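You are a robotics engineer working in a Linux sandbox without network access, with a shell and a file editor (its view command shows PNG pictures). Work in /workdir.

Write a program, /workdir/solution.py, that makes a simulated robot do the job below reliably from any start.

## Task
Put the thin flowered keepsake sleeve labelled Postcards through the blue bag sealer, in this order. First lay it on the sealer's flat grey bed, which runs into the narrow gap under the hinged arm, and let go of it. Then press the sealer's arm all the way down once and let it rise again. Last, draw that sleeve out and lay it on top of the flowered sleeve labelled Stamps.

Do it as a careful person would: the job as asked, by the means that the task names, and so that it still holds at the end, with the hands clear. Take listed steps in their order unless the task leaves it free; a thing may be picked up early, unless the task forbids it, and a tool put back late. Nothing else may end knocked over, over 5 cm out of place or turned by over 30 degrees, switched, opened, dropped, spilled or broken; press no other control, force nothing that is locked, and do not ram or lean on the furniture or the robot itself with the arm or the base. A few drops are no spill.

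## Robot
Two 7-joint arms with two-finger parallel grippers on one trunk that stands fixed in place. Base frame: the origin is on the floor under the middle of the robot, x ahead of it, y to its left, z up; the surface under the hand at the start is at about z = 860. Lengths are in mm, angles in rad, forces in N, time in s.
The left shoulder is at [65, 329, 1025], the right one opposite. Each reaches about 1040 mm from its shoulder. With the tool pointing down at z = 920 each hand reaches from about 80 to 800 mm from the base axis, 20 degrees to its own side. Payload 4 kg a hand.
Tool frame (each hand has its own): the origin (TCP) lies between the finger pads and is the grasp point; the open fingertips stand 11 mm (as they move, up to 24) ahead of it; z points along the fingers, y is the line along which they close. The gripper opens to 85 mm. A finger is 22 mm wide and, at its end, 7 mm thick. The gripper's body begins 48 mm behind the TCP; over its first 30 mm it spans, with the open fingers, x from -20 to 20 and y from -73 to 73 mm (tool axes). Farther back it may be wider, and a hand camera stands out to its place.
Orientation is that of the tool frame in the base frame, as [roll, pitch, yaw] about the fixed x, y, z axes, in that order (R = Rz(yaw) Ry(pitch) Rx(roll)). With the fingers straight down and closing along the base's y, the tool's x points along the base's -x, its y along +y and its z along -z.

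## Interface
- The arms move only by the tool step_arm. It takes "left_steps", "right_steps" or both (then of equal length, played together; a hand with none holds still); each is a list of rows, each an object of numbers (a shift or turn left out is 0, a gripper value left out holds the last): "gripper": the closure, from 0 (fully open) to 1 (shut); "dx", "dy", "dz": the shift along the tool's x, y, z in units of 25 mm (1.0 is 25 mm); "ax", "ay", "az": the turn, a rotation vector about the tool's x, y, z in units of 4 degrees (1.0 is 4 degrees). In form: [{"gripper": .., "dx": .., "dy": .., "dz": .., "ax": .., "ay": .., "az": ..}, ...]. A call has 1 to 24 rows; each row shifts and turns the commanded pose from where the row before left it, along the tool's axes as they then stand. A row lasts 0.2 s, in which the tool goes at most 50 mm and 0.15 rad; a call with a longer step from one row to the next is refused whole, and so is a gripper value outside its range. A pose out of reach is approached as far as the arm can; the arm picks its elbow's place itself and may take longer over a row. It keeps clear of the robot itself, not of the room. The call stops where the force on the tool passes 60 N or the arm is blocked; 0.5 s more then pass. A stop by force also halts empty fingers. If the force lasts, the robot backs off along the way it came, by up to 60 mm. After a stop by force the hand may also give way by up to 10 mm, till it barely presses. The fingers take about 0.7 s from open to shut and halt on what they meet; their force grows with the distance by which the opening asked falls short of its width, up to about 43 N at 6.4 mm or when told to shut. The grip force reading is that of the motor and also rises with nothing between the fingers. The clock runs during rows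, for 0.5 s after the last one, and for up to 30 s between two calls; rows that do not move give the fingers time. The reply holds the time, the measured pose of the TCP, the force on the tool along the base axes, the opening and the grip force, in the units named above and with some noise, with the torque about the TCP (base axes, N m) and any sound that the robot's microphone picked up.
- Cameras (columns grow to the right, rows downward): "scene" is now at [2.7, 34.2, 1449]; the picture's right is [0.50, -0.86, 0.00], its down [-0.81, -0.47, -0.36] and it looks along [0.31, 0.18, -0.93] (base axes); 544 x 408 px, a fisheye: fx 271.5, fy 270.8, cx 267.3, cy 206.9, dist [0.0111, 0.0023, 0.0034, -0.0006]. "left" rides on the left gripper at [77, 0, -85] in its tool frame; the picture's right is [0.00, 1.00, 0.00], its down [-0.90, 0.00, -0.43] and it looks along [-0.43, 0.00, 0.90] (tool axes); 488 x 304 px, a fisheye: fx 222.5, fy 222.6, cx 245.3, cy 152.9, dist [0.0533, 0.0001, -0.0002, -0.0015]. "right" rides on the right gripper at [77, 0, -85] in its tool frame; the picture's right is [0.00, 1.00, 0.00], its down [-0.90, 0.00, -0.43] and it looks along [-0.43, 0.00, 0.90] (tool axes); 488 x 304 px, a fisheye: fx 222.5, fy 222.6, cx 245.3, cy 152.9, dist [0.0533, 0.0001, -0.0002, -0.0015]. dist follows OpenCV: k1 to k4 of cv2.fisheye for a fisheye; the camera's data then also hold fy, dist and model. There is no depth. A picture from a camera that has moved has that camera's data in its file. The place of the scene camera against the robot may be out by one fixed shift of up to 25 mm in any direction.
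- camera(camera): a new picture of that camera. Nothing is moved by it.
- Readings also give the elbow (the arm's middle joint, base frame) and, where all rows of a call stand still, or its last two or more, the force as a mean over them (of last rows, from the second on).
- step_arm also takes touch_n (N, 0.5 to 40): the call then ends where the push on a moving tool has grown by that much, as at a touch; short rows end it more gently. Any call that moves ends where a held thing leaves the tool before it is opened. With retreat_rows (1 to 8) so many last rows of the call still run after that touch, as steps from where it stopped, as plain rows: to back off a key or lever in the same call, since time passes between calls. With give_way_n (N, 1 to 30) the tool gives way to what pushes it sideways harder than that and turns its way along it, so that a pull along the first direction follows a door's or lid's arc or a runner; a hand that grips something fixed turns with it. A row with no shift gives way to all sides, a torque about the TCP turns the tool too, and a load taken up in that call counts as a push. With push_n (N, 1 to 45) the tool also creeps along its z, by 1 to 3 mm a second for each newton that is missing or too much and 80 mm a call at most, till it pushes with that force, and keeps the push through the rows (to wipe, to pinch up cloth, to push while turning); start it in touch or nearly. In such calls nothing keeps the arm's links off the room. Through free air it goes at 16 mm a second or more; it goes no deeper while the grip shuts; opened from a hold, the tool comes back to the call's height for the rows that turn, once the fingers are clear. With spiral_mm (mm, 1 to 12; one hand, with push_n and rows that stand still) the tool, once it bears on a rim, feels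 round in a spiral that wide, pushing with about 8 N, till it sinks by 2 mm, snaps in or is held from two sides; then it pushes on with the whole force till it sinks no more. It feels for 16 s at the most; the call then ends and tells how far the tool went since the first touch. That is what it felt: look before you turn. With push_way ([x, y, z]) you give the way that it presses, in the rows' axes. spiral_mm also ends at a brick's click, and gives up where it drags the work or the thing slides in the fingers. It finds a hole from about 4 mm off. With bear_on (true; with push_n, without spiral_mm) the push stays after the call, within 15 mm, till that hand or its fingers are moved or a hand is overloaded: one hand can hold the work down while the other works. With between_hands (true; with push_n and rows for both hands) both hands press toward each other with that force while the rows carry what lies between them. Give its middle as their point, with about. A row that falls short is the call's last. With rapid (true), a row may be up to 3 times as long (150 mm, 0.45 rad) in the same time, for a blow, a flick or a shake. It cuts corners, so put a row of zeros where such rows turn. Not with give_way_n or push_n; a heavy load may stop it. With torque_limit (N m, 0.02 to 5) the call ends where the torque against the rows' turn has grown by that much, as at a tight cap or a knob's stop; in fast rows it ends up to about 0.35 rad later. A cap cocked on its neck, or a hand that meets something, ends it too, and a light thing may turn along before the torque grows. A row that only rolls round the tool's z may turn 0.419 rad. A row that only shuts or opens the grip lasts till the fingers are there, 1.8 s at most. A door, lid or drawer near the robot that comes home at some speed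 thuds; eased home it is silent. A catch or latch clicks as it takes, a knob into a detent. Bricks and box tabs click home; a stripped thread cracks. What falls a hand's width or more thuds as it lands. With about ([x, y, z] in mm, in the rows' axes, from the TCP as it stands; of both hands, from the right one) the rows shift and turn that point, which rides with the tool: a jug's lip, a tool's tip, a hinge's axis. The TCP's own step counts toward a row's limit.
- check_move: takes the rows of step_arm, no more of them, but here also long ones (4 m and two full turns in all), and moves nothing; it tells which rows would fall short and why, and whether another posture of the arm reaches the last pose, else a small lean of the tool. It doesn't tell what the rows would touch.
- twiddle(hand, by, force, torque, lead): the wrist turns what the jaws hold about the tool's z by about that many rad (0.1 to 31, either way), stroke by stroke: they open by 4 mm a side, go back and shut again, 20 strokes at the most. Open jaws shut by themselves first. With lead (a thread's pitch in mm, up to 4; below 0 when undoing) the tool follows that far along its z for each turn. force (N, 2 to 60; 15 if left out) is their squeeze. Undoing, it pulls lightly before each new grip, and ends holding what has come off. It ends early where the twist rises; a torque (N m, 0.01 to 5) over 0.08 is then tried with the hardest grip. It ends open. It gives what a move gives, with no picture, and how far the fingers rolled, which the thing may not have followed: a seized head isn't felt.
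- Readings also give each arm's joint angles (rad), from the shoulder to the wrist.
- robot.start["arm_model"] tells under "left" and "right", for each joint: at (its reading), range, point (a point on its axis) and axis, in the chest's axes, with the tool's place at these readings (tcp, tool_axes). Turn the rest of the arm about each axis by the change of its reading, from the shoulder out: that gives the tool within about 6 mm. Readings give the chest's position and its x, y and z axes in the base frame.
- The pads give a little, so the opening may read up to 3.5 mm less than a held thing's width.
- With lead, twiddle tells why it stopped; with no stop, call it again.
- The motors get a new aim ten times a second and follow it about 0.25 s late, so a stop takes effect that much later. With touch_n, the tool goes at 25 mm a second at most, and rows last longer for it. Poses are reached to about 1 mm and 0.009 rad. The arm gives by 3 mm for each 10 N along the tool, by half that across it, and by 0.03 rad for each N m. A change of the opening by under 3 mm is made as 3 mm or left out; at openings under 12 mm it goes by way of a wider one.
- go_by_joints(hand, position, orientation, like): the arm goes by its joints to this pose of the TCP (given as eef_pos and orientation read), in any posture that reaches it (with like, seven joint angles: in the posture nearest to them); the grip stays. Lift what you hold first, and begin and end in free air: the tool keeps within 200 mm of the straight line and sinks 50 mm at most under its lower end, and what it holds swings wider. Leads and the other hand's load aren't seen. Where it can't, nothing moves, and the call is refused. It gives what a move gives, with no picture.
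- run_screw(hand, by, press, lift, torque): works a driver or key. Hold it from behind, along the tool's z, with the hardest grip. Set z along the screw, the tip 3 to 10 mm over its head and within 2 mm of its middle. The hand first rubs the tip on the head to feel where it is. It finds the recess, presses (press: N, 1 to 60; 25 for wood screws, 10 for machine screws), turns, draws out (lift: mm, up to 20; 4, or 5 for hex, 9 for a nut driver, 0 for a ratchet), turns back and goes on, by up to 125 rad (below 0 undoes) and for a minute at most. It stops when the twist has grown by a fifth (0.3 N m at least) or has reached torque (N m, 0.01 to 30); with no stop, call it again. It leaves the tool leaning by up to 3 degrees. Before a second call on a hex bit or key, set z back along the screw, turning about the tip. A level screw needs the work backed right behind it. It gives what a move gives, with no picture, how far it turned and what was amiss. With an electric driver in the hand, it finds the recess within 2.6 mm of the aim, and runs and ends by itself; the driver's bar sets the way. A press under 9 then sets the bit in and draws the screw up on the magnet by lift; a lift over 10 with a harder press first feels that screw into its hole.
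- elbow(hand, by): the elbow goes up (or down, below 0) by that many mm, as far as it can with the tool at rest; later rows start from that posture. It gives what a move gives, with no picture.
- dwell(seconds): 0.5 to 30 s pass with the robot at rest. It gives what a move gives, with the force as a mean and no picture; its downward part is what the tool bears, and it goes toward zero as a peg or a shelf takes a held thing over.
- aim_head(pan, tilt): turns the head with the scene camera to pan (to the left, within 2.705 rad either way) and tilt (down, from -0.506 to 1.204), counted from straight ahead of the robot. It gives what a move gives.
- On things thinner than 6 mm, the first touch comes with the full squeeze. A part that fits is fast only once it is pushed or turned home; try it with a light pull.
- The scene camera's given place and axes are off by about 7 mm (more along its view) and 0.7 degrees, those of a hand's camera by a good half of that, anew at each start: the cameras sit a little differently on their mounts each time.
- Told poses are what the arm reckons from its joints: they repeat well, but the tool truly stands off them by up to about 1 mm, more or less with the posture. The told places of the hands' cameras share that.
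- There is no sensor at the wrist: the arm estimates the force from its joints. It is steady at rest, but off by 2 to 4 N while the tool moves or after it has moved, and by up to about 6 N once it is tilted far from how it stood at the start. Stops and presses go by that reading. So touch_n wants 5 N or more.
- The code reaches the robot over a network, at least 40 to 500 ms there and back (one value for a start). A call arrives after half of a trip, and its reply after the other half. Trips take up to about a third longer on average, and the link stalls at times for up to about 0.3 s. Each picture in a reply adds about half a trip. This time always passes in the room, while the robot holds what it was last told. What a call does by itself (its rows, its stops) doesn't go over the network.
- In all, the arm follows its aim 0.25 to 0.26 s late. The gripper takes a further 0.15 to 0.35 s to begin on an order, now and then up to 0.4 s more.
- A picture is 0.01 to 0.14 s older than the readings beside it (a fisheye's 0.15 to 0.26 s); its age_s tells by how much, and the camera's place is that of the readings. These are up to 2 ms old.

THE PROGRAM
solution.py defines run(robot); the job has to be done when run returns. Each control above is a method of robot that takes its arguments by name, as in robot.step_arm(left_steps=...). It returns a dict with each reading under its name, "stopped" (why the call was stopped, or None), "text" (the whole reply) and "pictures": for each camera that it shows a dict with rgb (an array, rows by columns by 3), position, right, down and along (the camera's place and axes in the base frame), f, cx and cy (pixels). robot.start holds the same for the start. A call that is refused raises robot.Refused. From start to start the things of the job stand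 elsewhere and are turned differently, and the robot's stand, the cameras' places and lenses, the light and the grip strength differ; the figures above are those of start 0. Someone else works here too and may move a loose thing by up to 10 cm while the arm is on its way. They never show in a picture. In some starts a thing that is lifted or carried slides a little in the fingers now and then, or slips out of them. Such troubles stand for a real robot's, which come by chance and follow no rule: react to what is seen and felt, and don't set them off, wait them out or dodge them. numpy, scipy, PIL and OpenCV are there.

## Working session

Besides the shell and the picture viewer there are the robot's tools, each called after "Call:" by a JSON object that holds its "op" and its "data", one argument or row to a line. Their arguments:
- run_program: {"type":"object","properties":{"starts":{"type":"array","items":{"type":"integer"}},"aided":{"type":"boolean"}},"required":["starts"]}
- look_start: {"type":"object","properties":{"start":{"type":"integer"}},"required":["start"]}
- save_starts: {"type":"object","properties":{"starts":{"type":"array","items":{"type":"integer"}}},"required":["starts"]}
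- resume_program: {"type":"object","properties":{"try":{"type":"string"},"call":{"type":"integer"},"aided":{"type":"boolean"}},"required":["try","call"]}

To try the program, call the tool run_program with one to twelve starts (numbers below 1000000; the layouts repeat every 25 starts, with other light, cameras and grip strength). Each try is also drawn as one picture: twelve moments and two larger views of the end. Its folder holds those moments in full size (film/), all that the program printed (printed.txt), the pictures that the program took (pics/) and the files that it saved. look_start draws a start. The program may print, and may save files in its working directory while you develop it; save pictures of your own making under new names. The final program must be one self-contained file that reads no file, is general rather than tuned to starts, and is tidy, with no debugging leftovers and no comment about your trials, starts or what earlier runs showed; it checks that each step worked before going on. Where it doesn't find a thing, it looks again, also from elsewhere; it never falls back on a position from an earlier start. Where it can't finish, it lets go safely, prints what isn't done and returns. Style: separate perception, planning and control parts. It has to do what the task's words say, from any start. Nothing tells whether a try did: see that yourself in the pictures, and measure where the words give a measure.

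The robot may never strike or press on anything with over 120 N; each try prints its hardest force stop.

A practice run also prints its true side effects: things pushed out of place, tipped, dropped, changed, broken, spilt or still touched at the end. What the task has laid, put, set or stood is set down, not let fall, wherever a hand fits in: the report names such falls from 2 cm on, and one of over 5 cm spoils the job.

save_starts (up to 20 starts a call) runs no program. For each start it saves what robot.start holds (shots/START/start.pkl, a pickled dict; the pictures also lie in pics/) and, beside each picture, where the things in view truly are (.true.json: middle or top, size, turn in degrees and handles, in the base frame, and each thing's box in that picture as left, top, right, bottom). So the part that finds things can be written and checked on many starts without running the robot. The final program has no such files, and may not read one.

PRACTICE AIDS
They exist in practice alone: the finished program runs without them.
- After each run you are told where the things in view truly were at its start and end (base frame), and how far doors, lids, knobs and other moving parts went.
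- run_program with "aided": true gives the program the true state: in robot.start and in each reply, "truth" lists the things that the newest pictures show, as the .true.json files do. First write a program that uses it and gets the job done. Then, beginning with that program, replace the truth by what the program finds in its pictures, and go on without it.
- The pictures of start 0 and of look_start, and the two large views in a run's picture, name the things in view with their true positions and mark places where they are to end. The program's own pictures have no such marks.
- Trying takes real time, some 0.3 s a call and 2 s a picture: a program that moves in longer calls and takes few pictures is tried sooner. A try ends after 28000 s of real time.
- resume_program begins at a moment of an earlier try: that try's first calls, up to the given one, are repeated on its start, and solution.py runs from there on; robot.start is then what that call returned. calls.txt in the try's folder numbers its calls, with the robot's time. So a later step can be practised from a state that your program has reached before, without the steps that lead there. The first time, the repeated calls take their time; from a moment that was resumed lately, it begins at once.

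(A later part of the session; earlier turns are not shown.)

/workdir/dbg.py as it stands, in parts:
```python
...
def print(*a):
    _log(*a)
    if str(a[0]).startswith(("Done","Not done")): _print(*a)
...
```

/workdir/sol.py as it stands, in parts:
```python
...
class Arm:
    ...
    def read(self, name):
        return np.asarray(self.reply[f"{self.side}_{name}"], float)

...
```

```bash
cd /workdir && cat src/g_job.py; cat dbg.py
```

```text
# ---------------------------------------------------------------------------
# The job
# ---------------------------------------------------------------------------

class Job:
    """Each stage looks, makes one move, and is called again until it finds its work done."""

    DESK_MIDDLE = np.array([380.0, 0.0])
    LEFT_SIDE = -40.0  # the left hand works on what lies at a greater y

    def __init__(self, robot):
        self.robot = robot
        self.left, self.right = Arm(robot, LEFT), Arm(robot, RIGHT)
        self.eyes = Eyes(robot)
        self.scene = None
        self.before_press = None

    # Looking

    def park(self):
        self.right.park()
        self.left.park()
        return True

    def look_down(self, xy, spin=0.0):
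        self.right.park()
        self.left.reach([self.left.aloft(plan_look(LEFT, xy, spin))])
        return self.eyes.view("left")

    def search(self, *labels):
        """Places of things anywhere on the desk: from the head, else from the left hand."""
        def views():
            self.park()
            yield self.eyes.view("scene"), self.DESK_MIDDLE, 480
            for pan in (0.5, -0.5):
                self.robot.aim_head(pan=pan, tilt=HEAD_TILT)
                view = self.eyes.view("scene")
                self.robot.aim_head(pan=0.0, tilt=HEAD_TILT)
                yield view, self.DESK_MIDDLE, 480
            for xy in self.DESK_MIDDLE + [(-120, 170), (0, 170), (-40, -130)]:
                yield self.look_down(xy), xy, 300

        found = {}
        for view, centre, radius in views():
            for label in labels:
                found[label] = found.get(label) or self.eyes.find(label, view, centre, radius, Eyes.CLEAR)
            if all(found.values()):
                return list(found.values())
        raise Trouble("can't find " + " or ".join(label for label in labels if not found[label]))

    def measure_sleeve(self, xy):
        """The Postcards sleeve, last known at xy, and the view from above it; far off, the head's sight of it."""
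        for _ in range(5):
            if xy[1] > self.LEFT_SIDE:
                spins = (0.0,) if "left" in self.eyes.shifts else (np.pi, 0.0)
                views = [self.look_down(xy, spin) for spin in spins]
                places = [self.eyes.find(POSTCARDS, view, xy, 130) for view in views]
                if all(places):
                    aimed, xy = length(places[0].xy - xy) < 60, np.mean([place.xy for place in places], 0)
                    if aimed and (len(views) == 1 or self.eyes.calibrate_hand("left", views, places)):
                        return replace(places[-1], xy=xy), views[-1]
                    continue
            place, = self.search(POSTCARDS)
            xy = place.xy
            if xy[1] <= self.LEFT_SIDE:
                return place, None
        raise Trouble("can't get a clear view of the Postcards sleeve")

    def measure_sealer(self, last):
        view = self.look_down(last.to_base([BED[0] / 2, 0.0]))
        return self.eyes.find(SEALER, view, last.xy, 130) or self.search(SEALER)[0]

    def survey(self):
        """Find the sleeves, the sealer and the desk's edge."""
        self.robot.aim_head(pan=0.0, tilt=HEAD_TILT)
        sleeve, sealer = self.search(POSTCARDS, SEALER)
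        for arm in (self.left, self.right):
            arm.high_x = sealer.xy[0] - 80
        sleeve, _ = self.measure_sleeve(sleeve.xy)
        sealer = self.measure_sealer(sealer)
        edge = self.measure_edge(sleeve, sealer)
        self.left.park()
        self.eyes.calibrate_scene(self.eyes.view("scene"), {POSTCARDS: sleeve, SEALER: sealer})
        self.scene = Scene(edge, sealer, self.search(STAMPS)[0], sleeve)
        return True

    def measure_edge(self, sleeve, sealer):
        """The desk's front edge. The camera ends up over the desk, where it can't see the edge's face."""
        edge = Flat(sealer.to_base([BED[0] - 100, 0.0]), sealer.yaw)
        for aside in (0, 0, -60, -60, 60, 60):
            view = self.look_down(edge.to_base([50, aside]), np.pi / 3)
            last, seen = edge, find_desk_edge(view, edge.xy, [sleeve])
            if seen and min(seen.to_local(sleeve.xy)[0], seen.to_local(sealer.to_base([BED[0], 0]))[0]) > 0:
                edge = seen
                if edge.near(last, 8, 2 * DEG):
                    return edge
        raise Trouble("can't find the desk's edge")

    def observe(self):
        scene = self.scene
        scene.sleeve, view = self.measure_sleeve(scene.sleeve.xy)
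        if view and scene.on_bed:
            scene.sealer = self.eyes.find(SEALER, view, scene.sealer.xy, 130) or self.measure_sealer(scene.sealer)

    def confirm(self, arm):
        if not self.eyes.still_at(arm.side, self.scene.sleeve):
            raise Trouble("the sleeve isn't where it was")

    # Moves

    def slide(self, route):
        """Draw the sleeve with a fingertip so that its middle follows a route."""
        scene = self.scene
        arm, other = (self.left, self.right) if route[0][1] > self.LEFT_SIDE else (self.right, self.left)
        paths = plan_slide(scene, arm.model, route)
        if not paths:
            raise Trouble("there is no room for a fingertip on the sleeve")
        other.park()
        arm.shut()
        path = paths[arm.reach(*([lifted(path[0], 100), lifted(path[0], 10), *path] for path in paths))]
        arm.move(lifted(path[0], 10))
        error = arm.press_on(path[0], 2.5)
        self.confirm(arm)
        arm.move(*(lifted(pose, error) for pose in path[1:]), step=10, slack=12)
        arm.retreat()
        scene.sleeve = replace(scene.sleeve, xy=route[-1])

    def slide_to(self, goal):
        self.slide(plan_route(self.scene, goal))

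    def turn(self, angle):
        """Turn the sleeve with a fingertip of each hand, by the angle or a fair share of it."""
        count = np.ceil(abs(angle) / (50 * DEG))
        paths = next(filter(None, (plan_turn(self.scene, 1.1 * angle / (count + more)) for more in range(3))), None)
        if not paths:
            raise Trouble("there is no room to turn the sleeve")
        strokes = {}
        for arm, path in zip((self.left, self.right), paths):
            arm.shut()
            arm.reach([lifted(path[0], 100), *path])
            arm.move(lifted(path[0], 10))
            error = arm.press_on(path[0], 5.0)
            strokes[arm] = [lifted(pose, error) for pose in path[1:]]
        self.confirm(self.left)
        move_together(strokes)
        move_together({arm: interpolate([arm.aim, lifted(arm.aim, 90)], 20, 1) for arm in strokes})

    def turn_on_bed(self, yaw):
        spot = self.scene.sealer.to_base(TURNING)
        if length(self.scene.sleeve.xy - spot) > 18:
            self.slide_to(spot)
        else:
            self.turn(wrap(yaw - self.scene.sleeve.yaw))

    def pinch(self, grasp, onward, flipped=None):
        """Take the overhanging sleeve by its faces, in a posture that can go on along one of these ways."""
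        arm, approach = self.left, grasp.approach(self.scene.sleeve)
        self.right.park()
        arm.reach(*(approach + way for way in onward), flipped=flipped)
        arm.grip(grasp.opening)
        arm.move(approach[1], step=20)
        self.confirm(arm)
        arm.move(approach[2], step=15)
        if arm.feel(approach[3], 10.0, step=5) and length(arm.aim[0] - approach[3][0]) > 6:
            raise Trouble("a finger met something beside the sleeve")
        arm.grip(*np.linspace(grasp.opening, 0, 5)[1:], 0.0, 0.0, 0.0)
        if not arm.holds:
            raise Trouble("the fingers closed on nothing")
        arm.trail = [arm.aim]

    def let_go(self, opening):
        """Lower the pinched edge by opening slowly, and draw the hand out."""
        self.left.grip(*np.linspace(10, opening, 8), opening)
        self.left.retreat()

    def check_grasp(self, grasp, view):
        """The grasp as it now is; the sleeve may have slid in the fingers."""
        if not self.left.holds:
            raise Trouble("the sleeve slipped out of the fingers")
        expected = grasp.place(self.left.pose)
        place = self.eyes.in_hand(view, expected)
        return grasp if place is None or place.near(expected, 7, 3 * DEG) else grasp.seen(self.left.pose, place)

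    def lift_to_bed(self):
        """One move toward getting the sleeve from the desk onto the bed."""
        scene = self.scene
        place = plan_desk_overhang(scene)
        if place is None:
            self.turn(wrap(2 * (scene.edge.yaw + np.pi / 2 - scene.sleeve.yaw)) / 2)
        elif place is not scene.sleeve:
            self.slide_to(place.xy)
        else:
            self.carry_to_bed(ranked(desk_grasps(scene, place, desk_stations(scene)))[0])

    def carry_to_bed(self, grasp):
        scene, arm = self.scene, self.left

        def ways():
            return [(place, plan_bed_carry(scene, grasp, place) + grasp.approach(place)[::-1])
                    for place in plan_bed_places(scene, grasp)]
        if not ways():
            raise Trouble("there is no place on the bed within reach")
        self.pinch(grasp, [way for _, way in ways()])
        arm.move(*ways()[0][1][:2], step=12)
        grasp = self.check_grasp(grasp, self.eyes.view("scene"))
        place, way = next(((place, way) for place, way in ways() if arm.can_follow(way[2:])), (None, None))
        if place is None:
            raise Trouble("there is no way to the bed")
        arm.move(way[2], step=15, turn=0.07)
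        arm.move(way[3], step=5)
        self.let_go(grasp.opening)
        scene.sleeve = place

    def carry_to_stamps(self):
        """Pinch the sleeve at the bed's edge; over the Stamps sleeve, look whether both are as planned, and lay it."""
        scene, arm = self.scene, self.left
        grasp = square_grasp(scene, scene.sleeve.yaw)
        layings = plan_layings(scene, grasp, grasp.approach(scene.sleeve))
        if not layings:
            raise Trouble("there is no way to the Stamps sleeve")
        flipped = layings[0].flipped
        layings = [laying for laying in layings if laying.flipped == flipped]
        self.pinch(grasp, [laying.carry + laying.finish for laying in layings], flipped)
        for _ in range(4):
            laying = next((laying for laying in layings if arm.can_follow(laying.carry + laying.finish)), None)
            if laying is None:
                raise Trouble("there is no way to the Stamps sleeve")
            arm.move(*laying.carry, step=15, turn=0.07)
            view = self.eyes.view("scene")
            planned, grasp = grasp, self.check_grasp(grasp, view)
            moved = self.stamps_moved(grasp.place(arm.pose), view, self.eyes.view(arm.side))
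            if grasp is planned and not moved:
                break
            layings = plan_layings(scene, grasp, [arm.aim], [flipped])
        arm.move(lifted(laying.lower[0], 15), step=12)
        arm.move(laying.lower[0], step=4)
        arm.follow(laying.lower[1:], openings=laying.openings[1:])
        scene.sleeve = replace(scene.sleeve, xy=scene.stamps.xy)
        arm.retreat()

    def stamps_moved(self, sleeve, *views):
        """Whether the Stamps sleeve is seen elsewhere than it was. The other sleeve's like print is left out."""
        for view in views:
            place = self.eyes.find(STAMPS, view.without(sleeve), self.scene.stamps.xy, 130, Eyes.FAIR)
            if place:
                moved = not place.near(self.scene.stamps, 15, 6 * DEG)
                self.scene.stamps = place if moved else self.scene.stamps
                return moved
        return False

    def press(self):
        """Follow the handle down until it goes no farther."""
        scene, arm = self.scene, self.left
        path = plan_press(scene.sealer)
        arm.shut()
        before = self.look_down(path[0][0][:2])
        arm.reach([lifted(path[0], 20), path[0], path[-1]])
        self.confirm(arm)
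        arm.move(path[0], step=6, slack=40)
        arm.follow(path[1:-3], slack=40)
        stalls = 0
        while stalls < 2 and arm.pose[0][2] > path[-1][0][2] - 10:
            height = arm.pose[0][2]
            stopped = arm.play([(at_height(path[-3][0][:2], arm.aim[0][2] - 4), path[-1][1])], slack=45)
            stalls = 2 if stopped else (stalls + 1) * (height - arm.pose[0][2] < 1.2)
        if stalls == 2 and arm.pose[0][2] < path[-1][0][2] + 18:
            self.before_press = before
        self.robot.dwell(seconds=1.0)
        arm.move(*path[-4::-4], lifted(path[0], 20), step=8, slack=45)

    # Stages

    def load(self):
        """Lay the sleeve on the bed, with its open end under the arm."""
        scene = self.scene
        self.observe()
        if not scene.on_bed:
            self.lift_to_bed()
            return False
        seated = scene.bed_place(SEATED, scene.sealer.yaw)
        if abs(wrap(scene.sleeve.yaw - seated.yaw)) > 8 * DEG:
            self.turn_on_bed(seated.yaw)
        elif length(scene.sleeve.xy - seated.xy) > 8:
            self.slide_to(seated.xy)
        else:
            return True
        return False

    def seal(self):
        """Press the arm down once, and see it risen."""
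        if not self.before_press:
            if self.load():
                self.press()
            return False
        xy = plan_press(self.scene.sealer)[0][0][:2]
        return handle_unchanged((self.before_press, self.look_down(xy)), self.scene.sealer)

    def stack(self):
        """Draw the sleeve out and lay it on the Stamps sleeve."""
        scene = self.scene
        self.observe()
        if not scene.on_bed:
            self.park()
            self.stamps_moved(scene.sleeve, self.eyes.view("scene"))
            if length(scene.sleeve.xy - scene.stamps.xy) < 25:
                return True
            if outside(scene.stamps.to_local(scene.sleeve.to_base(SLEEVE_POINTS)), SLEEVE_BOX).min() < -15:
                self.slide(np.array([scene.sleeve.xy, scene.stamps.xy]))
            else:
                self.lift_to_bed()
            return False
        yaw, overhang = lengthwise(scene, scene.sleeve.yaw), plan_bed_overhang(scene, scene.sleeve.yaw)
        if abs(scene.sleeve.yaw - yaw) > 12 * DEG:
            self.turn_on_bed(yaw)
        elif (np.abs(turned(scene.sleeve.xy - overhang.xy, -scene.sealer.yaw)) > [10, 4]).any():
            self.slide_to(overhang.xy)
        else:
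            self.stamps_moved(scene.sleeve, self.eyes.view("scene"))
            self.carry_to_stamps()
        return False

    def recover(self):
        """Take a held sleeve back to where it was pinched, and raise the hands."""
        for arm in (self.left, self.right):
            try:
                if arm.holds and arm.trail:
                    arm.follow(interpolate([arm.aim, *arm.trail[::-1]], 20, 0.12), slack=15)
                    self.let_go(66.0)
                else:
                    arm.retreat()
            except Trouble as trouble:
                print(f"While backing off: {trouble}.")

    def persist(self, stage):
        """Call a stage until it is done or has gone wrong too often; returns whether it is done."""
        patience = 8
        for _ in range(40):
            try:
                if stage():
                    return True
            except Trouble as trouble:
                print(f"Trouble: {trouble}.")
                self.recover()
                patience -= 3 if isinstance(trouble, Stopped) else 1
                if patience <= 0:
                    break
        return False


def run(robot):
    job = Job(robot)
    stages = [("finding the things", job.survey), ("laying the sleeve on the bed", job.load),
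              ("pressing the arm", job.seal), ("laying the sleeve on the Stamps sleeve", job.stack)]
    while stages and job.persist(stages[0][1]):
        stages.pop(0)
    job.persist(job.park)
    print("Not done: " + "; ".join(name for name, _ in stages) + "." if stages else "Done.")


# ---- debugging harness ----
import time as _time
np.set_printoptions(precision=0, suppress=True, linewidth=200)
_S = {"t": 0, "truth": {}, "last": None}
def _f(p):
    if p is None: return None
    return f"({p.xy[0]:.0f},{p.xy[1]:.0f},{p.z:.0f} y{wrap(p.yaw)/DEG:.0f}" + (f" t{p.tilt/DEG:.0f})" if p.tilt > 0.01 else ")")
_F = open("log.txt", "w")
_print = print
def _log(*a): _print(f"{_S['t']:.0f}#{_S.get('n',0)}", *a, flush=True, file=_F)
def print(*a):
    _log(*a)
    if str(a[0]).startswith(("Done","Not done")): _print(*a)
def _wrap(cls, name, show):
    old = getattr(cls, name)
    def new(self, *a, **k):
        r = old(self, *a, **k)
        s = show(self, r, *a, **k)
        if s: _log(name, s)
        return r
    setattr(cls, name, new)
def _pre(cls, name, show):
    old = getattr(cls, name)
    def new(self, *a, **k):
        s = show(self, *a, **k)
        if s is not None: _log(">>", name, s)
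        return old(self, *a, **k)
    setattr(cls, name, new)
class _Spy:
    def __init__(self, robot): self._r = robot; self.start = robot.start; self.Refused = robot.Refused
    def __getattr__(self, n):
        f = getattr(self._r, n)
        def call(**k):
            _S["n"] = _S.get("n", 0) + 1
            try: d = f(**k)
            except self.Refused as e:
                _log("REFUSED", n, str(e)[:110]); raise
            _S["t"] = d.get("time_s", _S["t"])
            if n == "check_move":
                for s in ("left", "right"):
                    if d.get(s + " hand would fall short"): _log("  short", s, d[s + " hand would fall short"].replace(" (1 is at the shoulder)", "").split("; another")[0][-75:])
            elif d.get("stopped") and "as was asked" not in d["stopped"]: _log("STOPPED", d["stopped"][:160], d["left_eef_pos"], d["left_wrist_force"])
            if n == "go_by_joints": _log("  swing", np.round(d[k["hand"] + "_joint angles"], 1).tolist())
            for s in ("left", "right"):
                if n == "step_arm" and d[s + "_elbow"][2] < 1130: _log("LOW ELBOW", s, d[s + "_elbow"], np.round(d[s + "_joint angles"], 1).tolist())
            _S["d"] = d if "left_eef_pos" in d else _S.get("d")
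            if d.get("heard"): _log("HEARD", d["heard"])
            if n == "camera" and d.get("truth"):
                T = sorted(f"{t['name'][:6]}({t['centre'][0]:.0f},{t['centre'][1]:.0f},{t['centre'][2]:.0f} y{(t['yaw']+270)%360-180:.0f} t{t['tilt']:.0f})" for t in d["truth"] if t["name"] in ("keepsake sleeve", "bag sealer"))
                new = [t for t in T if t not in _S["truth"]]
                for t in new: _S["truth"][t] = 1
                if new: _log("    TRUE", *new)
            return d
        return call
_wrap(Job, "observe", lambda s, r: f"{_f(s.scene.sleeve)} sealer {_f(s.scene.sealer)}")
_wrap(Job, "measure_sealer", lambda s, r, *a: _f(r))
_wrap(Job, "measure_edge", lambda s, r, *a: f"{_f(r)} {r.yaw/DEG:.1f}")
_wrap(Job, "search", lambda s, r, *a: f"{a} {[_f(p) for p in r]}")
_wrap(Eyes, "calibrate_scene", lambda s, r, *a: str(s.shifts))
_wrap(Eyes, "in_hand", lambda s, r, v, e: f"{_f(r)} expected {_f(e)}")
_wrap(Eyes, "find", lambda s, r, label, *a: f"stamps {_f(r)}" if label == STAMPS else None)
_wrap(Job, "stamps_moved", lambda s, r, *a: f"{r} {_f(s.scene.stamps)}")
_wrap(Job, "pinch", lambda s, r, *a: f"w {s.left.read('gripper_width')} q {np.round(s.left.read('joint angles'),1).tolist()}")
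_wrap(Job, "press", lambda s, r, *a: f"ok {s.before_press is not None}")
_pre(Job, "slide", lambda s, g: g[-1])
_pre(Job, "turn", lambda s, a: round(a / DEG))
_pre(Job, "carry_to_bed", lambda s, g: f"{g.spot} h{wrap(g.angle+s.scene.sleeve.yaw)/DEG:.0f}")
_pre(Job, "carry_to_stamps", lambda s: "")
_pre(Arm, "follow", lambda s, P, **k: f"LAY h{heading_of(P[0][1])/DEG:.0f} t{np.arcsin(-P[0][1][2,2])/DEG:.0f}" + f" q {np.round(s.read('joint angles'),1).tolist()}" if "openings" in k else None)
_pre(Job, "press", lambda s: "")
_settle = Arm.settle
def _settle2(self, reply, poses, slack=8.0):
    try: _settle(self, reply, poses, slack)
    except Short:
        _log("SHORT", self.side, self.pose[0], poses[-1][0], np.round(self.read("joint angles"), 1).tolist()); raise
Arm.settle = _settle2
_run = run
def run(robot):
    _run(_Spy(robot)); _log("end")
```

```bash
cd /workdir; ls runs/027_start38; cat runs/027_start38/printed.txt | head -30 | cut -c1-400
```

```text
calls.txt
film
film.png
log.txt
pics
printed.txt
solution.py
Done.
```

```bash
cd /workdir && cat runs/027_start38/log.txt | cut -c1-170 | head -90; cat shots/0/pics/*scene*.true.json | head -c 3000
```

```text
13#6   swing [-0.3, -0.2, 0.1, 1.6, 0.0, 1.7, 2.4]
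15#10     TRUE bag se(432,180,902 y0 t0) keepsa(240,167,861 y-90 t0) keepsa(464,-111,861 y76 t0)
15#10 search ('Postcards', 'sealer') ['(261,167,863 y-90)', '(531,195,910 y-0)']
35#24 measure_sealer (512,198,910 y-0)
41#32 measure_edge (198,200,860 y-0) -0.5
45#36 calibrate_scene {'left': array([2., 3., 1.]), 'scene': array([-2., 20., -9.])}
47#38 find stamps (468,-107,863 y76)
47#38 search ('Stamps',) ['(468,-107,863 y76)']
51#42 observe (240,168,863 y-90) sealer (512,198,910 y-0)
51#42 >> slide [226. 210.]
69#56     TRUE keepsa(227,209,861 y-90 t0)
69#56 observe (228,210,863 y-90) sealer (512,198,910 y-0)
69#56 >> carry_to_bed [ 75. -51.] h79
85#65 Trouble: the fingers closed on nothing.
92#71     TRUE keepsa(273,193,861 y-90 t0)
92#71 observe (274,193,863 y-90) sealer (512,198,910 y-0)
92#71 >> slide [228. 210.]
107#84     TRUE keepsa(228,210,861 y-90 t0)
107#84 observe (228,211,863 y-90) sealer (512,198,910 y-0)
107#84 >> carry_to_bed [ 75. -51.] h80
123#93 pinch w 2.7 q [1.3, 1.1, -0.2, 1.6, 0.4, 1.9, 1.5]
126#96     TRUE keepsa(229,215,938 y-90 t6)
126#96 in_hand None expected (227,211,941 y-90 t6)
141#105     TRUE keepsa(351,209,911 y-98 t0)
141#105 observe (351,210,913 y-98) sealer (516,199,910 y-0)
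141#105 >> slide [388. 199.]
157#119     TRUE keepsa(386,198,911 y-98 t0)
157#119 observe (386,199,913 y-98) sealer (514,198,910 y-0)
157#119 >> turn 98
177#132     TRUE bag se(433,180,902 y0 t0) keepsa(388,199,911 y-97 t0)
194#142     TRUE keepsa(388,197,911 y-78 t0)
194#142 observe (388,199,913 y-78) sealer (514,198,910 y-0)
194#142 >> turn 78
212#154     TRUE keepsa(388,198,911 y-78 t0)
228#164     TRUE keepsa(391,199,911 y-37 t0)
228#164 observe (392,200,913 y-38) sealer (515,198,910 y-0)
228#164 >> turn 38
262#186     TRUE keepsa(397,204,911 y-3 t0)
262#186 observe (397,206,913 y-3) sealer (514,198,910 y-0)
262#186 >> slide [442. 222.]
270#193     TRUE keepsa(396,204,911 y-3 t0)
277#199     TRUE keepsa(439,221,911 y-3 t0)
277#199 observe (440,222,913 y-3) sealer (507,198,910 y-0)
280#203 observe (440,222,913 y-3) sealer (507,198,910 y-0)
280#203 >> press 
301#221 press ok True
308#230 observe (440,222,913 y-3) sealer (507,198,910 y-0)
308#230 >> slide [356. 302.]
324#243     TRUE keepsa(357,299,911 y-3 t0)
324#243 observe (357,301,913 y-3) sealer (516,197,910 y-0)
326#245 find stamps (468,-107,863 y76)
326#245 stamps_moved False (468,-107,863 y76)
326#245 >> carry_to_stamps 
346#248   swing [-0.6, -0.0, 0.1, 1.6, 2.8, -1.8, -2.5]
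360#257 pinch w 2.7 q [-0.9, 1.0, -0.1, 1.8, 2.5, -1.7, -1.9]
374#263     TRUE keepsa(469,-108,971 y80 t24)
374#263 in_hand None expected (451,-105,981 y80 t24)
375#265 find stamps None
375#265 find stamps (460,-110,863 y76)
375#265 stamps_moved False (468,-107,863 y76)
379#267 >> follow LAY h-10 t26 q [1.2, 0.8, -0.2, 2.1, -1.3, -1.2, -1.2]
401#272   swing [-0.3, -0.2, 0.1, 1.6, 0.0, 1.7, 2.4]
403#276     TRUE keepsa(474,-111,861 y74 t0) keepsa(481,-110,864 y80 t0)
403#276 search ('Postcards',) ['(487,-107,863 y80)']
403#276 observe (487,-107,863 y80) sealer (516,197,910 y-0)
405#278 find stamps None
405#278 stamps_moved False (468,-107,863 y76)
405#278 Done.
405#278 end
{"time_s": 0.0, "things": [{"name": "keepsake sleeve", "centre": [242.0, 149.0, 861.0], "size": [130.0, 190.0, 3.0], "yaw": 1.0, "tilt": 0, "foot_top_z": [860.0, 863.0], "box": [227, 162, 321, 241]}, {"name": "bag sealer bed", "top": [440.0, 195.0, 910.0], "size": [200.0, 200.0], "yaw": 90.0}, {"name": "bag sealer arm", "centre": [510.0, 201.0, 976.0], "moves": "turns", "axis": [-1.0, 0.0, 0.0], "pivot": [510.0, 40.0, 935.0], "now": -0.0, "shut_open": [0.0, 16.0], "box": [264, 51, 359, 129]}, {"name": "keepsake sleeve", "centre": [330.0, -182.0, 861.0], "size": [130.0, 190.0, 3.0], "yaw": 109.0, "tilt": 0, "foot_top_z": [860.0, 863.0], "box": [379, 195, 430, 279]}, {"name": "bag sealer timer dial", "centre": [456.0, 45.0, 884.0], "handles": [[449.0, 45.0, 884.0]], "moves": "turns", "axis": [1.0, 0.0, 0.0], "pivot": [465.0, 45.0, 884.0], "now": 0.0, "shut_open": [0.0, 120.0], "box": [344, 145, 354, 156]}, {"name": "bag sealer", "centre": [432.0, 180.0, 902.0], "size": [320.0, 245.0, 85.0], "yaw": -90.0, "tilt": 0, "foot_top_z": [860.0, 945.0], "box": [228, 80, 376, 190]}, {"name": "slide viewer power switch",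 "centre": [445.0, -330.0, 909.0], "moves": "turns", "axis": [0.0, 1.0, 0.0], "pivot": [450.0, -330.0, 895.0], "now": -0.0, "shut_open": [0.0, 40.0]}, {"name": "slide viewer", "centre": [540.0, -380.0, 945.0], "size": [180.0, 240.0, 170.0], "yaw": -90.0, "tilt": 0, "foot_top_z": [860.0, 1030.0], "box": [443, 127, 534, 257]}, {"name": "bag sealer cord", "centre": [689.0, 187.0, 875.0], "corners": [[555.0, 180.0, 875.0], [555.0, 180.0, 875.0], [777.0, 179.0, 897.0], [777.0, 181.0, 919.0]], "top_z": 940.0, "box": [319, 53, 352, 93]}, {"name": "bag sealer plug", "centre": [788.0, 180.0, 970.0], "size": [36.0, 40.0, 43.0], "yaw": -90.0, "tilt": 90, "foot_top_z": [950.0, 990.0], "box": [343, 38, 360, 57]}, {"name": "slide viewer focus dial", "centre": [442.0, -415.0, 903.0], "handles": [[442.0, -415.0, 911.0]], "moves": "turns", "axis": [0.0, 0.0, -1.0], "pivot": [442.0, -415.0, 895.0], "now": 0.0, "shut_open": [0.0, 180.0], "box": [485, 229, 495, 239]}]}
```

Call:
{"op": "look_start", "data": {
  "start": 42
}}

```text
time_s: 0.0
left_eef_pos: [382.5, 255.1, 1145.3]
left_orientation: [-3.142, 0.0, -3.141]
left_wrist_force: [0.0, 0.0, 0.0]
left_ft_torque: [0.0, 0.0, 0.0]
left_gripper_width: 85.1
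left_finger_force: 0.2
left_joint angles: [0.003, 0.049, -0.236, 1.494, 0.01, 1.602, 2.904]
left_elbow: [79.1, 335.9, 1444.9]
right_eef_pos: [366.1, -87.8, 1145.7]
right_orientation: [3.141, 0.002, -3.141]
right_wrist_force: [0.0, 0.0, 0.0]
right_ft_torque: [0.0, 0.0, 0.0]
right_gripper_width: 85.1
right_finger_force: 0.1
right_joint angles: [0.634, 0.183, -0.042, 1.335, 0.007, 1.623, 2.468]
right_elbow: [125.0, -289.0, 1439.0]
chest position: [-0.2, 0.0, 1024.7]
chest axes: [[1.0, 0.0, 0.0], [0.0, 1.0, 0.0], [0.0, 0.0, 1.0]]
head pan, tilt: [-0.068, 0.997]
pictures: runs/028_start42/pics/000_scene.png, runs/028_start42/pics/000_right.png, runs/028_start42/pics/000_left.png
```

View /workdir/runs/027_start42/film.png

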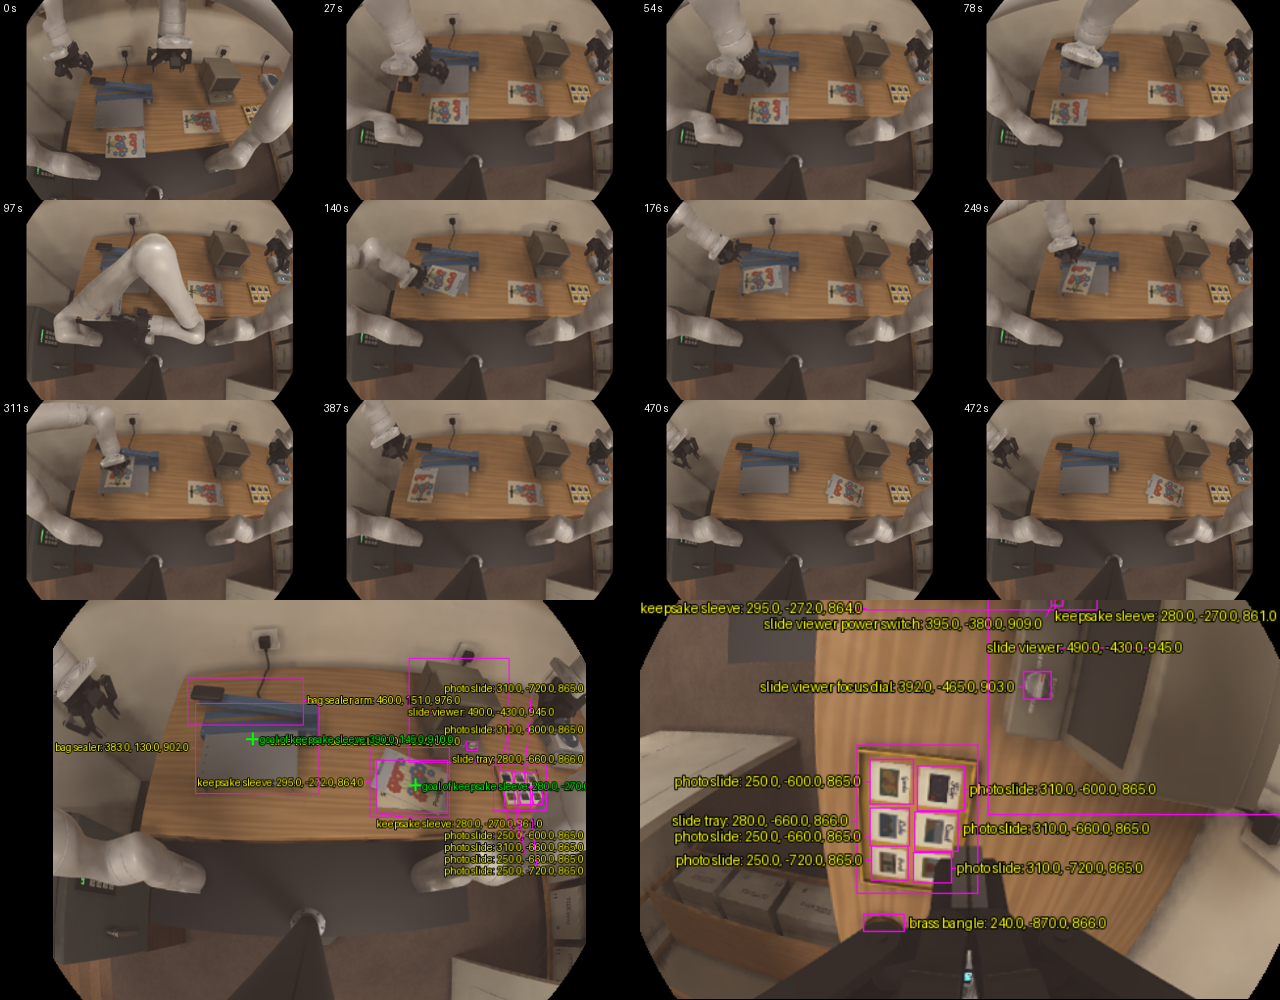

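```bash
cd /workdir && python - <<'E'
import re
s=open('src/prints.py').read()
b=re.findall(r'"""(.*?)"""',s,re.S)
A,B=[x.split() for x in b]
for a,c in zip(A,B): print(a,' ',c)
E
ls shots | wc -l; cat t_fit.py | head -50; cat t_mask.py | head -20
```

```text
================================================   ================================================
=.....................................==========   =..........:::........................==========
=..............................:r:::..==========   =...........:......................rr:==========
=.............::.............:rrrrrr:.==========   =.........................::.....:rrrr==========
=...........:rrr:::..........rrrrrrrrr==========   =......................::rrr:..:rrrrrr==========
=.:###.....rrrrrrrr:.bb......rrrrrrorr==========   =.....................rrrrrrrrrrrrrrrr==========
=..:::.....rrrrrrrrrr:bbb....rrrrroorr==========   =...........bbb....:::rorrrrrrrrrrrrrr==========
=...##.....rrrrrrrrrrr:bb...:rrrrrrrrr==========   =..#.#:....bbbbbb.rrrrrrrroorrrrrrrrrr==========
=..::......rrrrrroorr::bb::..::rrrrrrr==========   =..#::#....bb::bbrrrrrrrrroorrroorrror==========
=..::......rrrrrroorr#bbb......:rrrrrr==========   =..##.:....bb::bbbb:r##rrr#rrrroorrror==========
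=..::.......:rrrrrr:::bb........rrrrrr==========   =..:::.....bbbbbbbbbb##r###rr:rrrrrrrr==========
=..:#......:::#:##:bbbb........:rrrrrr==========   =..::#......bbbbb::bb#r#:r##bbb#rrr#:r==========
=..#::...::::...:bbbbbbb......rrrrrrr:==========   =..#::.....::b:bbb:bb#r#::bbbbbb::.bbb==========
=..:::::::....bbbbbb:bbb.....:rrr#rrrr==========   =..:##.::###:::bbbbbbrr:..bb::bb..bbbb==========
=.:##::.....bbbbbbb:obbb::::..rrroorrr==========   =.:######:::::bbbbb#r:::::bb:obb...bbb==========
=####:::::::bbbbbbb::bbb:.....rrrorrrr==========   =#####::::::::b#bb:#::::::bbbbbbb:.bbb==========
=####:::::::bbbo:bbbbbbbb.....rrrrrrrr==========   =#####:::.....:bb:::....:r#bbbb#rr:bbb==========
=::##:##::::bbb:bbbbbbb::.....::rrrrrr==========   =..::#:::::::::::rrr:.bbrrrr:brrrr:bbb==========
=.::#::::#::bbbbbbb:bbbb#:......:::rrr==========   =..###.:::::::::rrrrr#bb#rrooorrrrr:bb==========
=..::......::bbbbb:rr:bbb:........:rrr==========   =.::::......:...rroor:::#rrrorrrrorrr:==========
=..:#:.......:#bb:rrrr#bbbb........rrr==========   =.:#:#..........rrrrr#bbrrrrrrrrroorr.==========
=..::.........rrbbrror:bbbbb.......:rr==========   =..###..........::rr::bb:rrrrrrrr:rrr:==========
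=.:::..:.......:rrrrrrro:bb.......b:rr==========   =..:::............::.....#rrrrrrrrrrrr==========
=.:##:..:........::rr::o:bb.....:bbbb:==========   =..:##..................:rrrrrrrrrrrrr==========
=..::.......bb...bbbbbbbbbbb....bbbbbb==========   =..#::...................rrroorrrrroor==========
=.:::.....bbbbb.bbbbbbbbbbb.....bb::bb==========   =........................rrroorrrrr:rr==========
=..::.....bb:bb..bbbo:bbb.......bb:bbb==========   =.......................:rrrrrrrrrrrrr==========
=.........bb:bb..bbb::bbb.......bbbbb.==========   =........................rrrrrrr:.:rr.==========
=.........bbbbb.bbbbbbbbb.........bb..==========   =..........................:rr:.......==========
=...........b:...bbbbbbbb.............==========   =...........................::........==========
=..................bbbb...............==========   =.....................................==========
================================================   ================================================
25
import warnings,re,itertools;warnings.simplefilter('ignore')
from sol import *
D=[]
for l in open('runs/012_start7/printed.txt'):
    w=l.split()
    if len(w)==2 and w[0].isdigit(): x,z=map(float,w)
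    elif len(w)==13 and w[0].isdigit():
        for h,r in zip((40,50,60,70,80,90),w[2::2]): D.append((x,float(w[0]),z,h,r))
m=LEFT
F=[]
for x,y,z,h,r in D:
    u=at_height(unit(h*DEG),0);tcp=np.array([x,y,z]);ax=tool_axes(h*DEG,6*DEG)
    P=[(tcp-35*u+70*UP,tool_axes(h*DEG,40*DEG)),(tcp-35*u,tool_axes(h*DEG,25*DEG)),(tcp,ax),(tcp+(65 if z<900 else 15)*UP,ax)]
    f=[]
    for p in P:
        e,w,_=m._links(p);t=p[1][:,2];S=m.shoulder
        sh=np.linspace(0,1,9)[:,None,None]
        up,fo,pa=S+sh*(e-S),e+sh*(w-e),(w+sh*250*t)+0*e
        d=lambda q,c:length(q[...,:2]-c).min(0)
        f.append([(2.04-np.arccos(((w-e)*t).sum(-1)/314.3))*200,d(up,m.MAST),d(fo,m.MAST),d(pa,m.MAST),np.minimum(d(pa,[60,-330]),d(fo,[60,-330])),np.minimum(length(fo-[-10,0,1480]).min(0),length(up-[-10,0,1480]).min(0))])
    F.append(f)
F=np.array(F);ok=np.array([d[4]=='ok' for d in D])
res=[]
for a,b,c,e,g,q in itertools.product((60,80,100,120),(70,80,90,100,110,120,130),(70,90,110),(95,110,125,140),(0,130,160,190,220),(0,-10)):
    room=(F-np.array([q,a,b,c,e,g])[:,None]).min(2).max(2).min(1)
    t=room[~ok].max();res.append(((room[ok]>t).sum(),t,q,a,b,c,e,g))
res.sort(reverse=True);print(ok.sum(),res[:8])
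_,t,q,a,b,c,e,g=res[0];room=(F-np.array([q,a,b,c,e,g])[:,None]).min(2).max(2).min(1)
for i in range(0,72,6): print(D[i][:2],' '.join(f'{room[j]:4.0f} {D[j][4]:4s}' for j in range(i,i+6)))
from t_plan import *
import json,glob,re
def load(p):
    j=json.load(open(p[:-4]+'.json'));d={k:(np.array(v) if isinstance(v,list) else v) for k,v in j.items()}
    d['rgb']=cv2.imread(p)[...,::-1].copy();return d
if __name__=='__main__':
  E=Eyes(None)
  for s in (27,30,34,37,38,41,43,46,49):
    sc=scene_of(s%25);P=sorted(glob.glob(f'runs/025_start{s}/pics/*_scene.png'))
    T=sorted(glob.glob(f'runs/025_start{s}/pics/*_left.png'))
    o=str(s)
    v=View(load(P[-1]));post=E.find(POSTCARDS,v,sc.stamps.xy,130)
    if post is None: print(s,'none');continue
    pl,score=E.patterns[STAMPS].find(v.without(post),[sc.stamps],130)
    print(s,'off',post.xy-sc.stamps.xy,'masked',pl.xy-sc.stamps.xy,f'{wrap(pl.yaw-sc.stamps.yaw)/DEG:.0f} {score:.2f}','unmasked %.2f'%E.patterns[STAMPS].find(v,[sc.stamps],130)[1])
    # a virtual cover on a free Stamps sleeve
    v=View(load(P[1]));o='   covers:'
    for d in (40,60,100):
      for a in (0,90,180,270):
        cover=replace(sc.stamps,xy=sc.stamps.to_base(d*unit(a*DEG)))
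```

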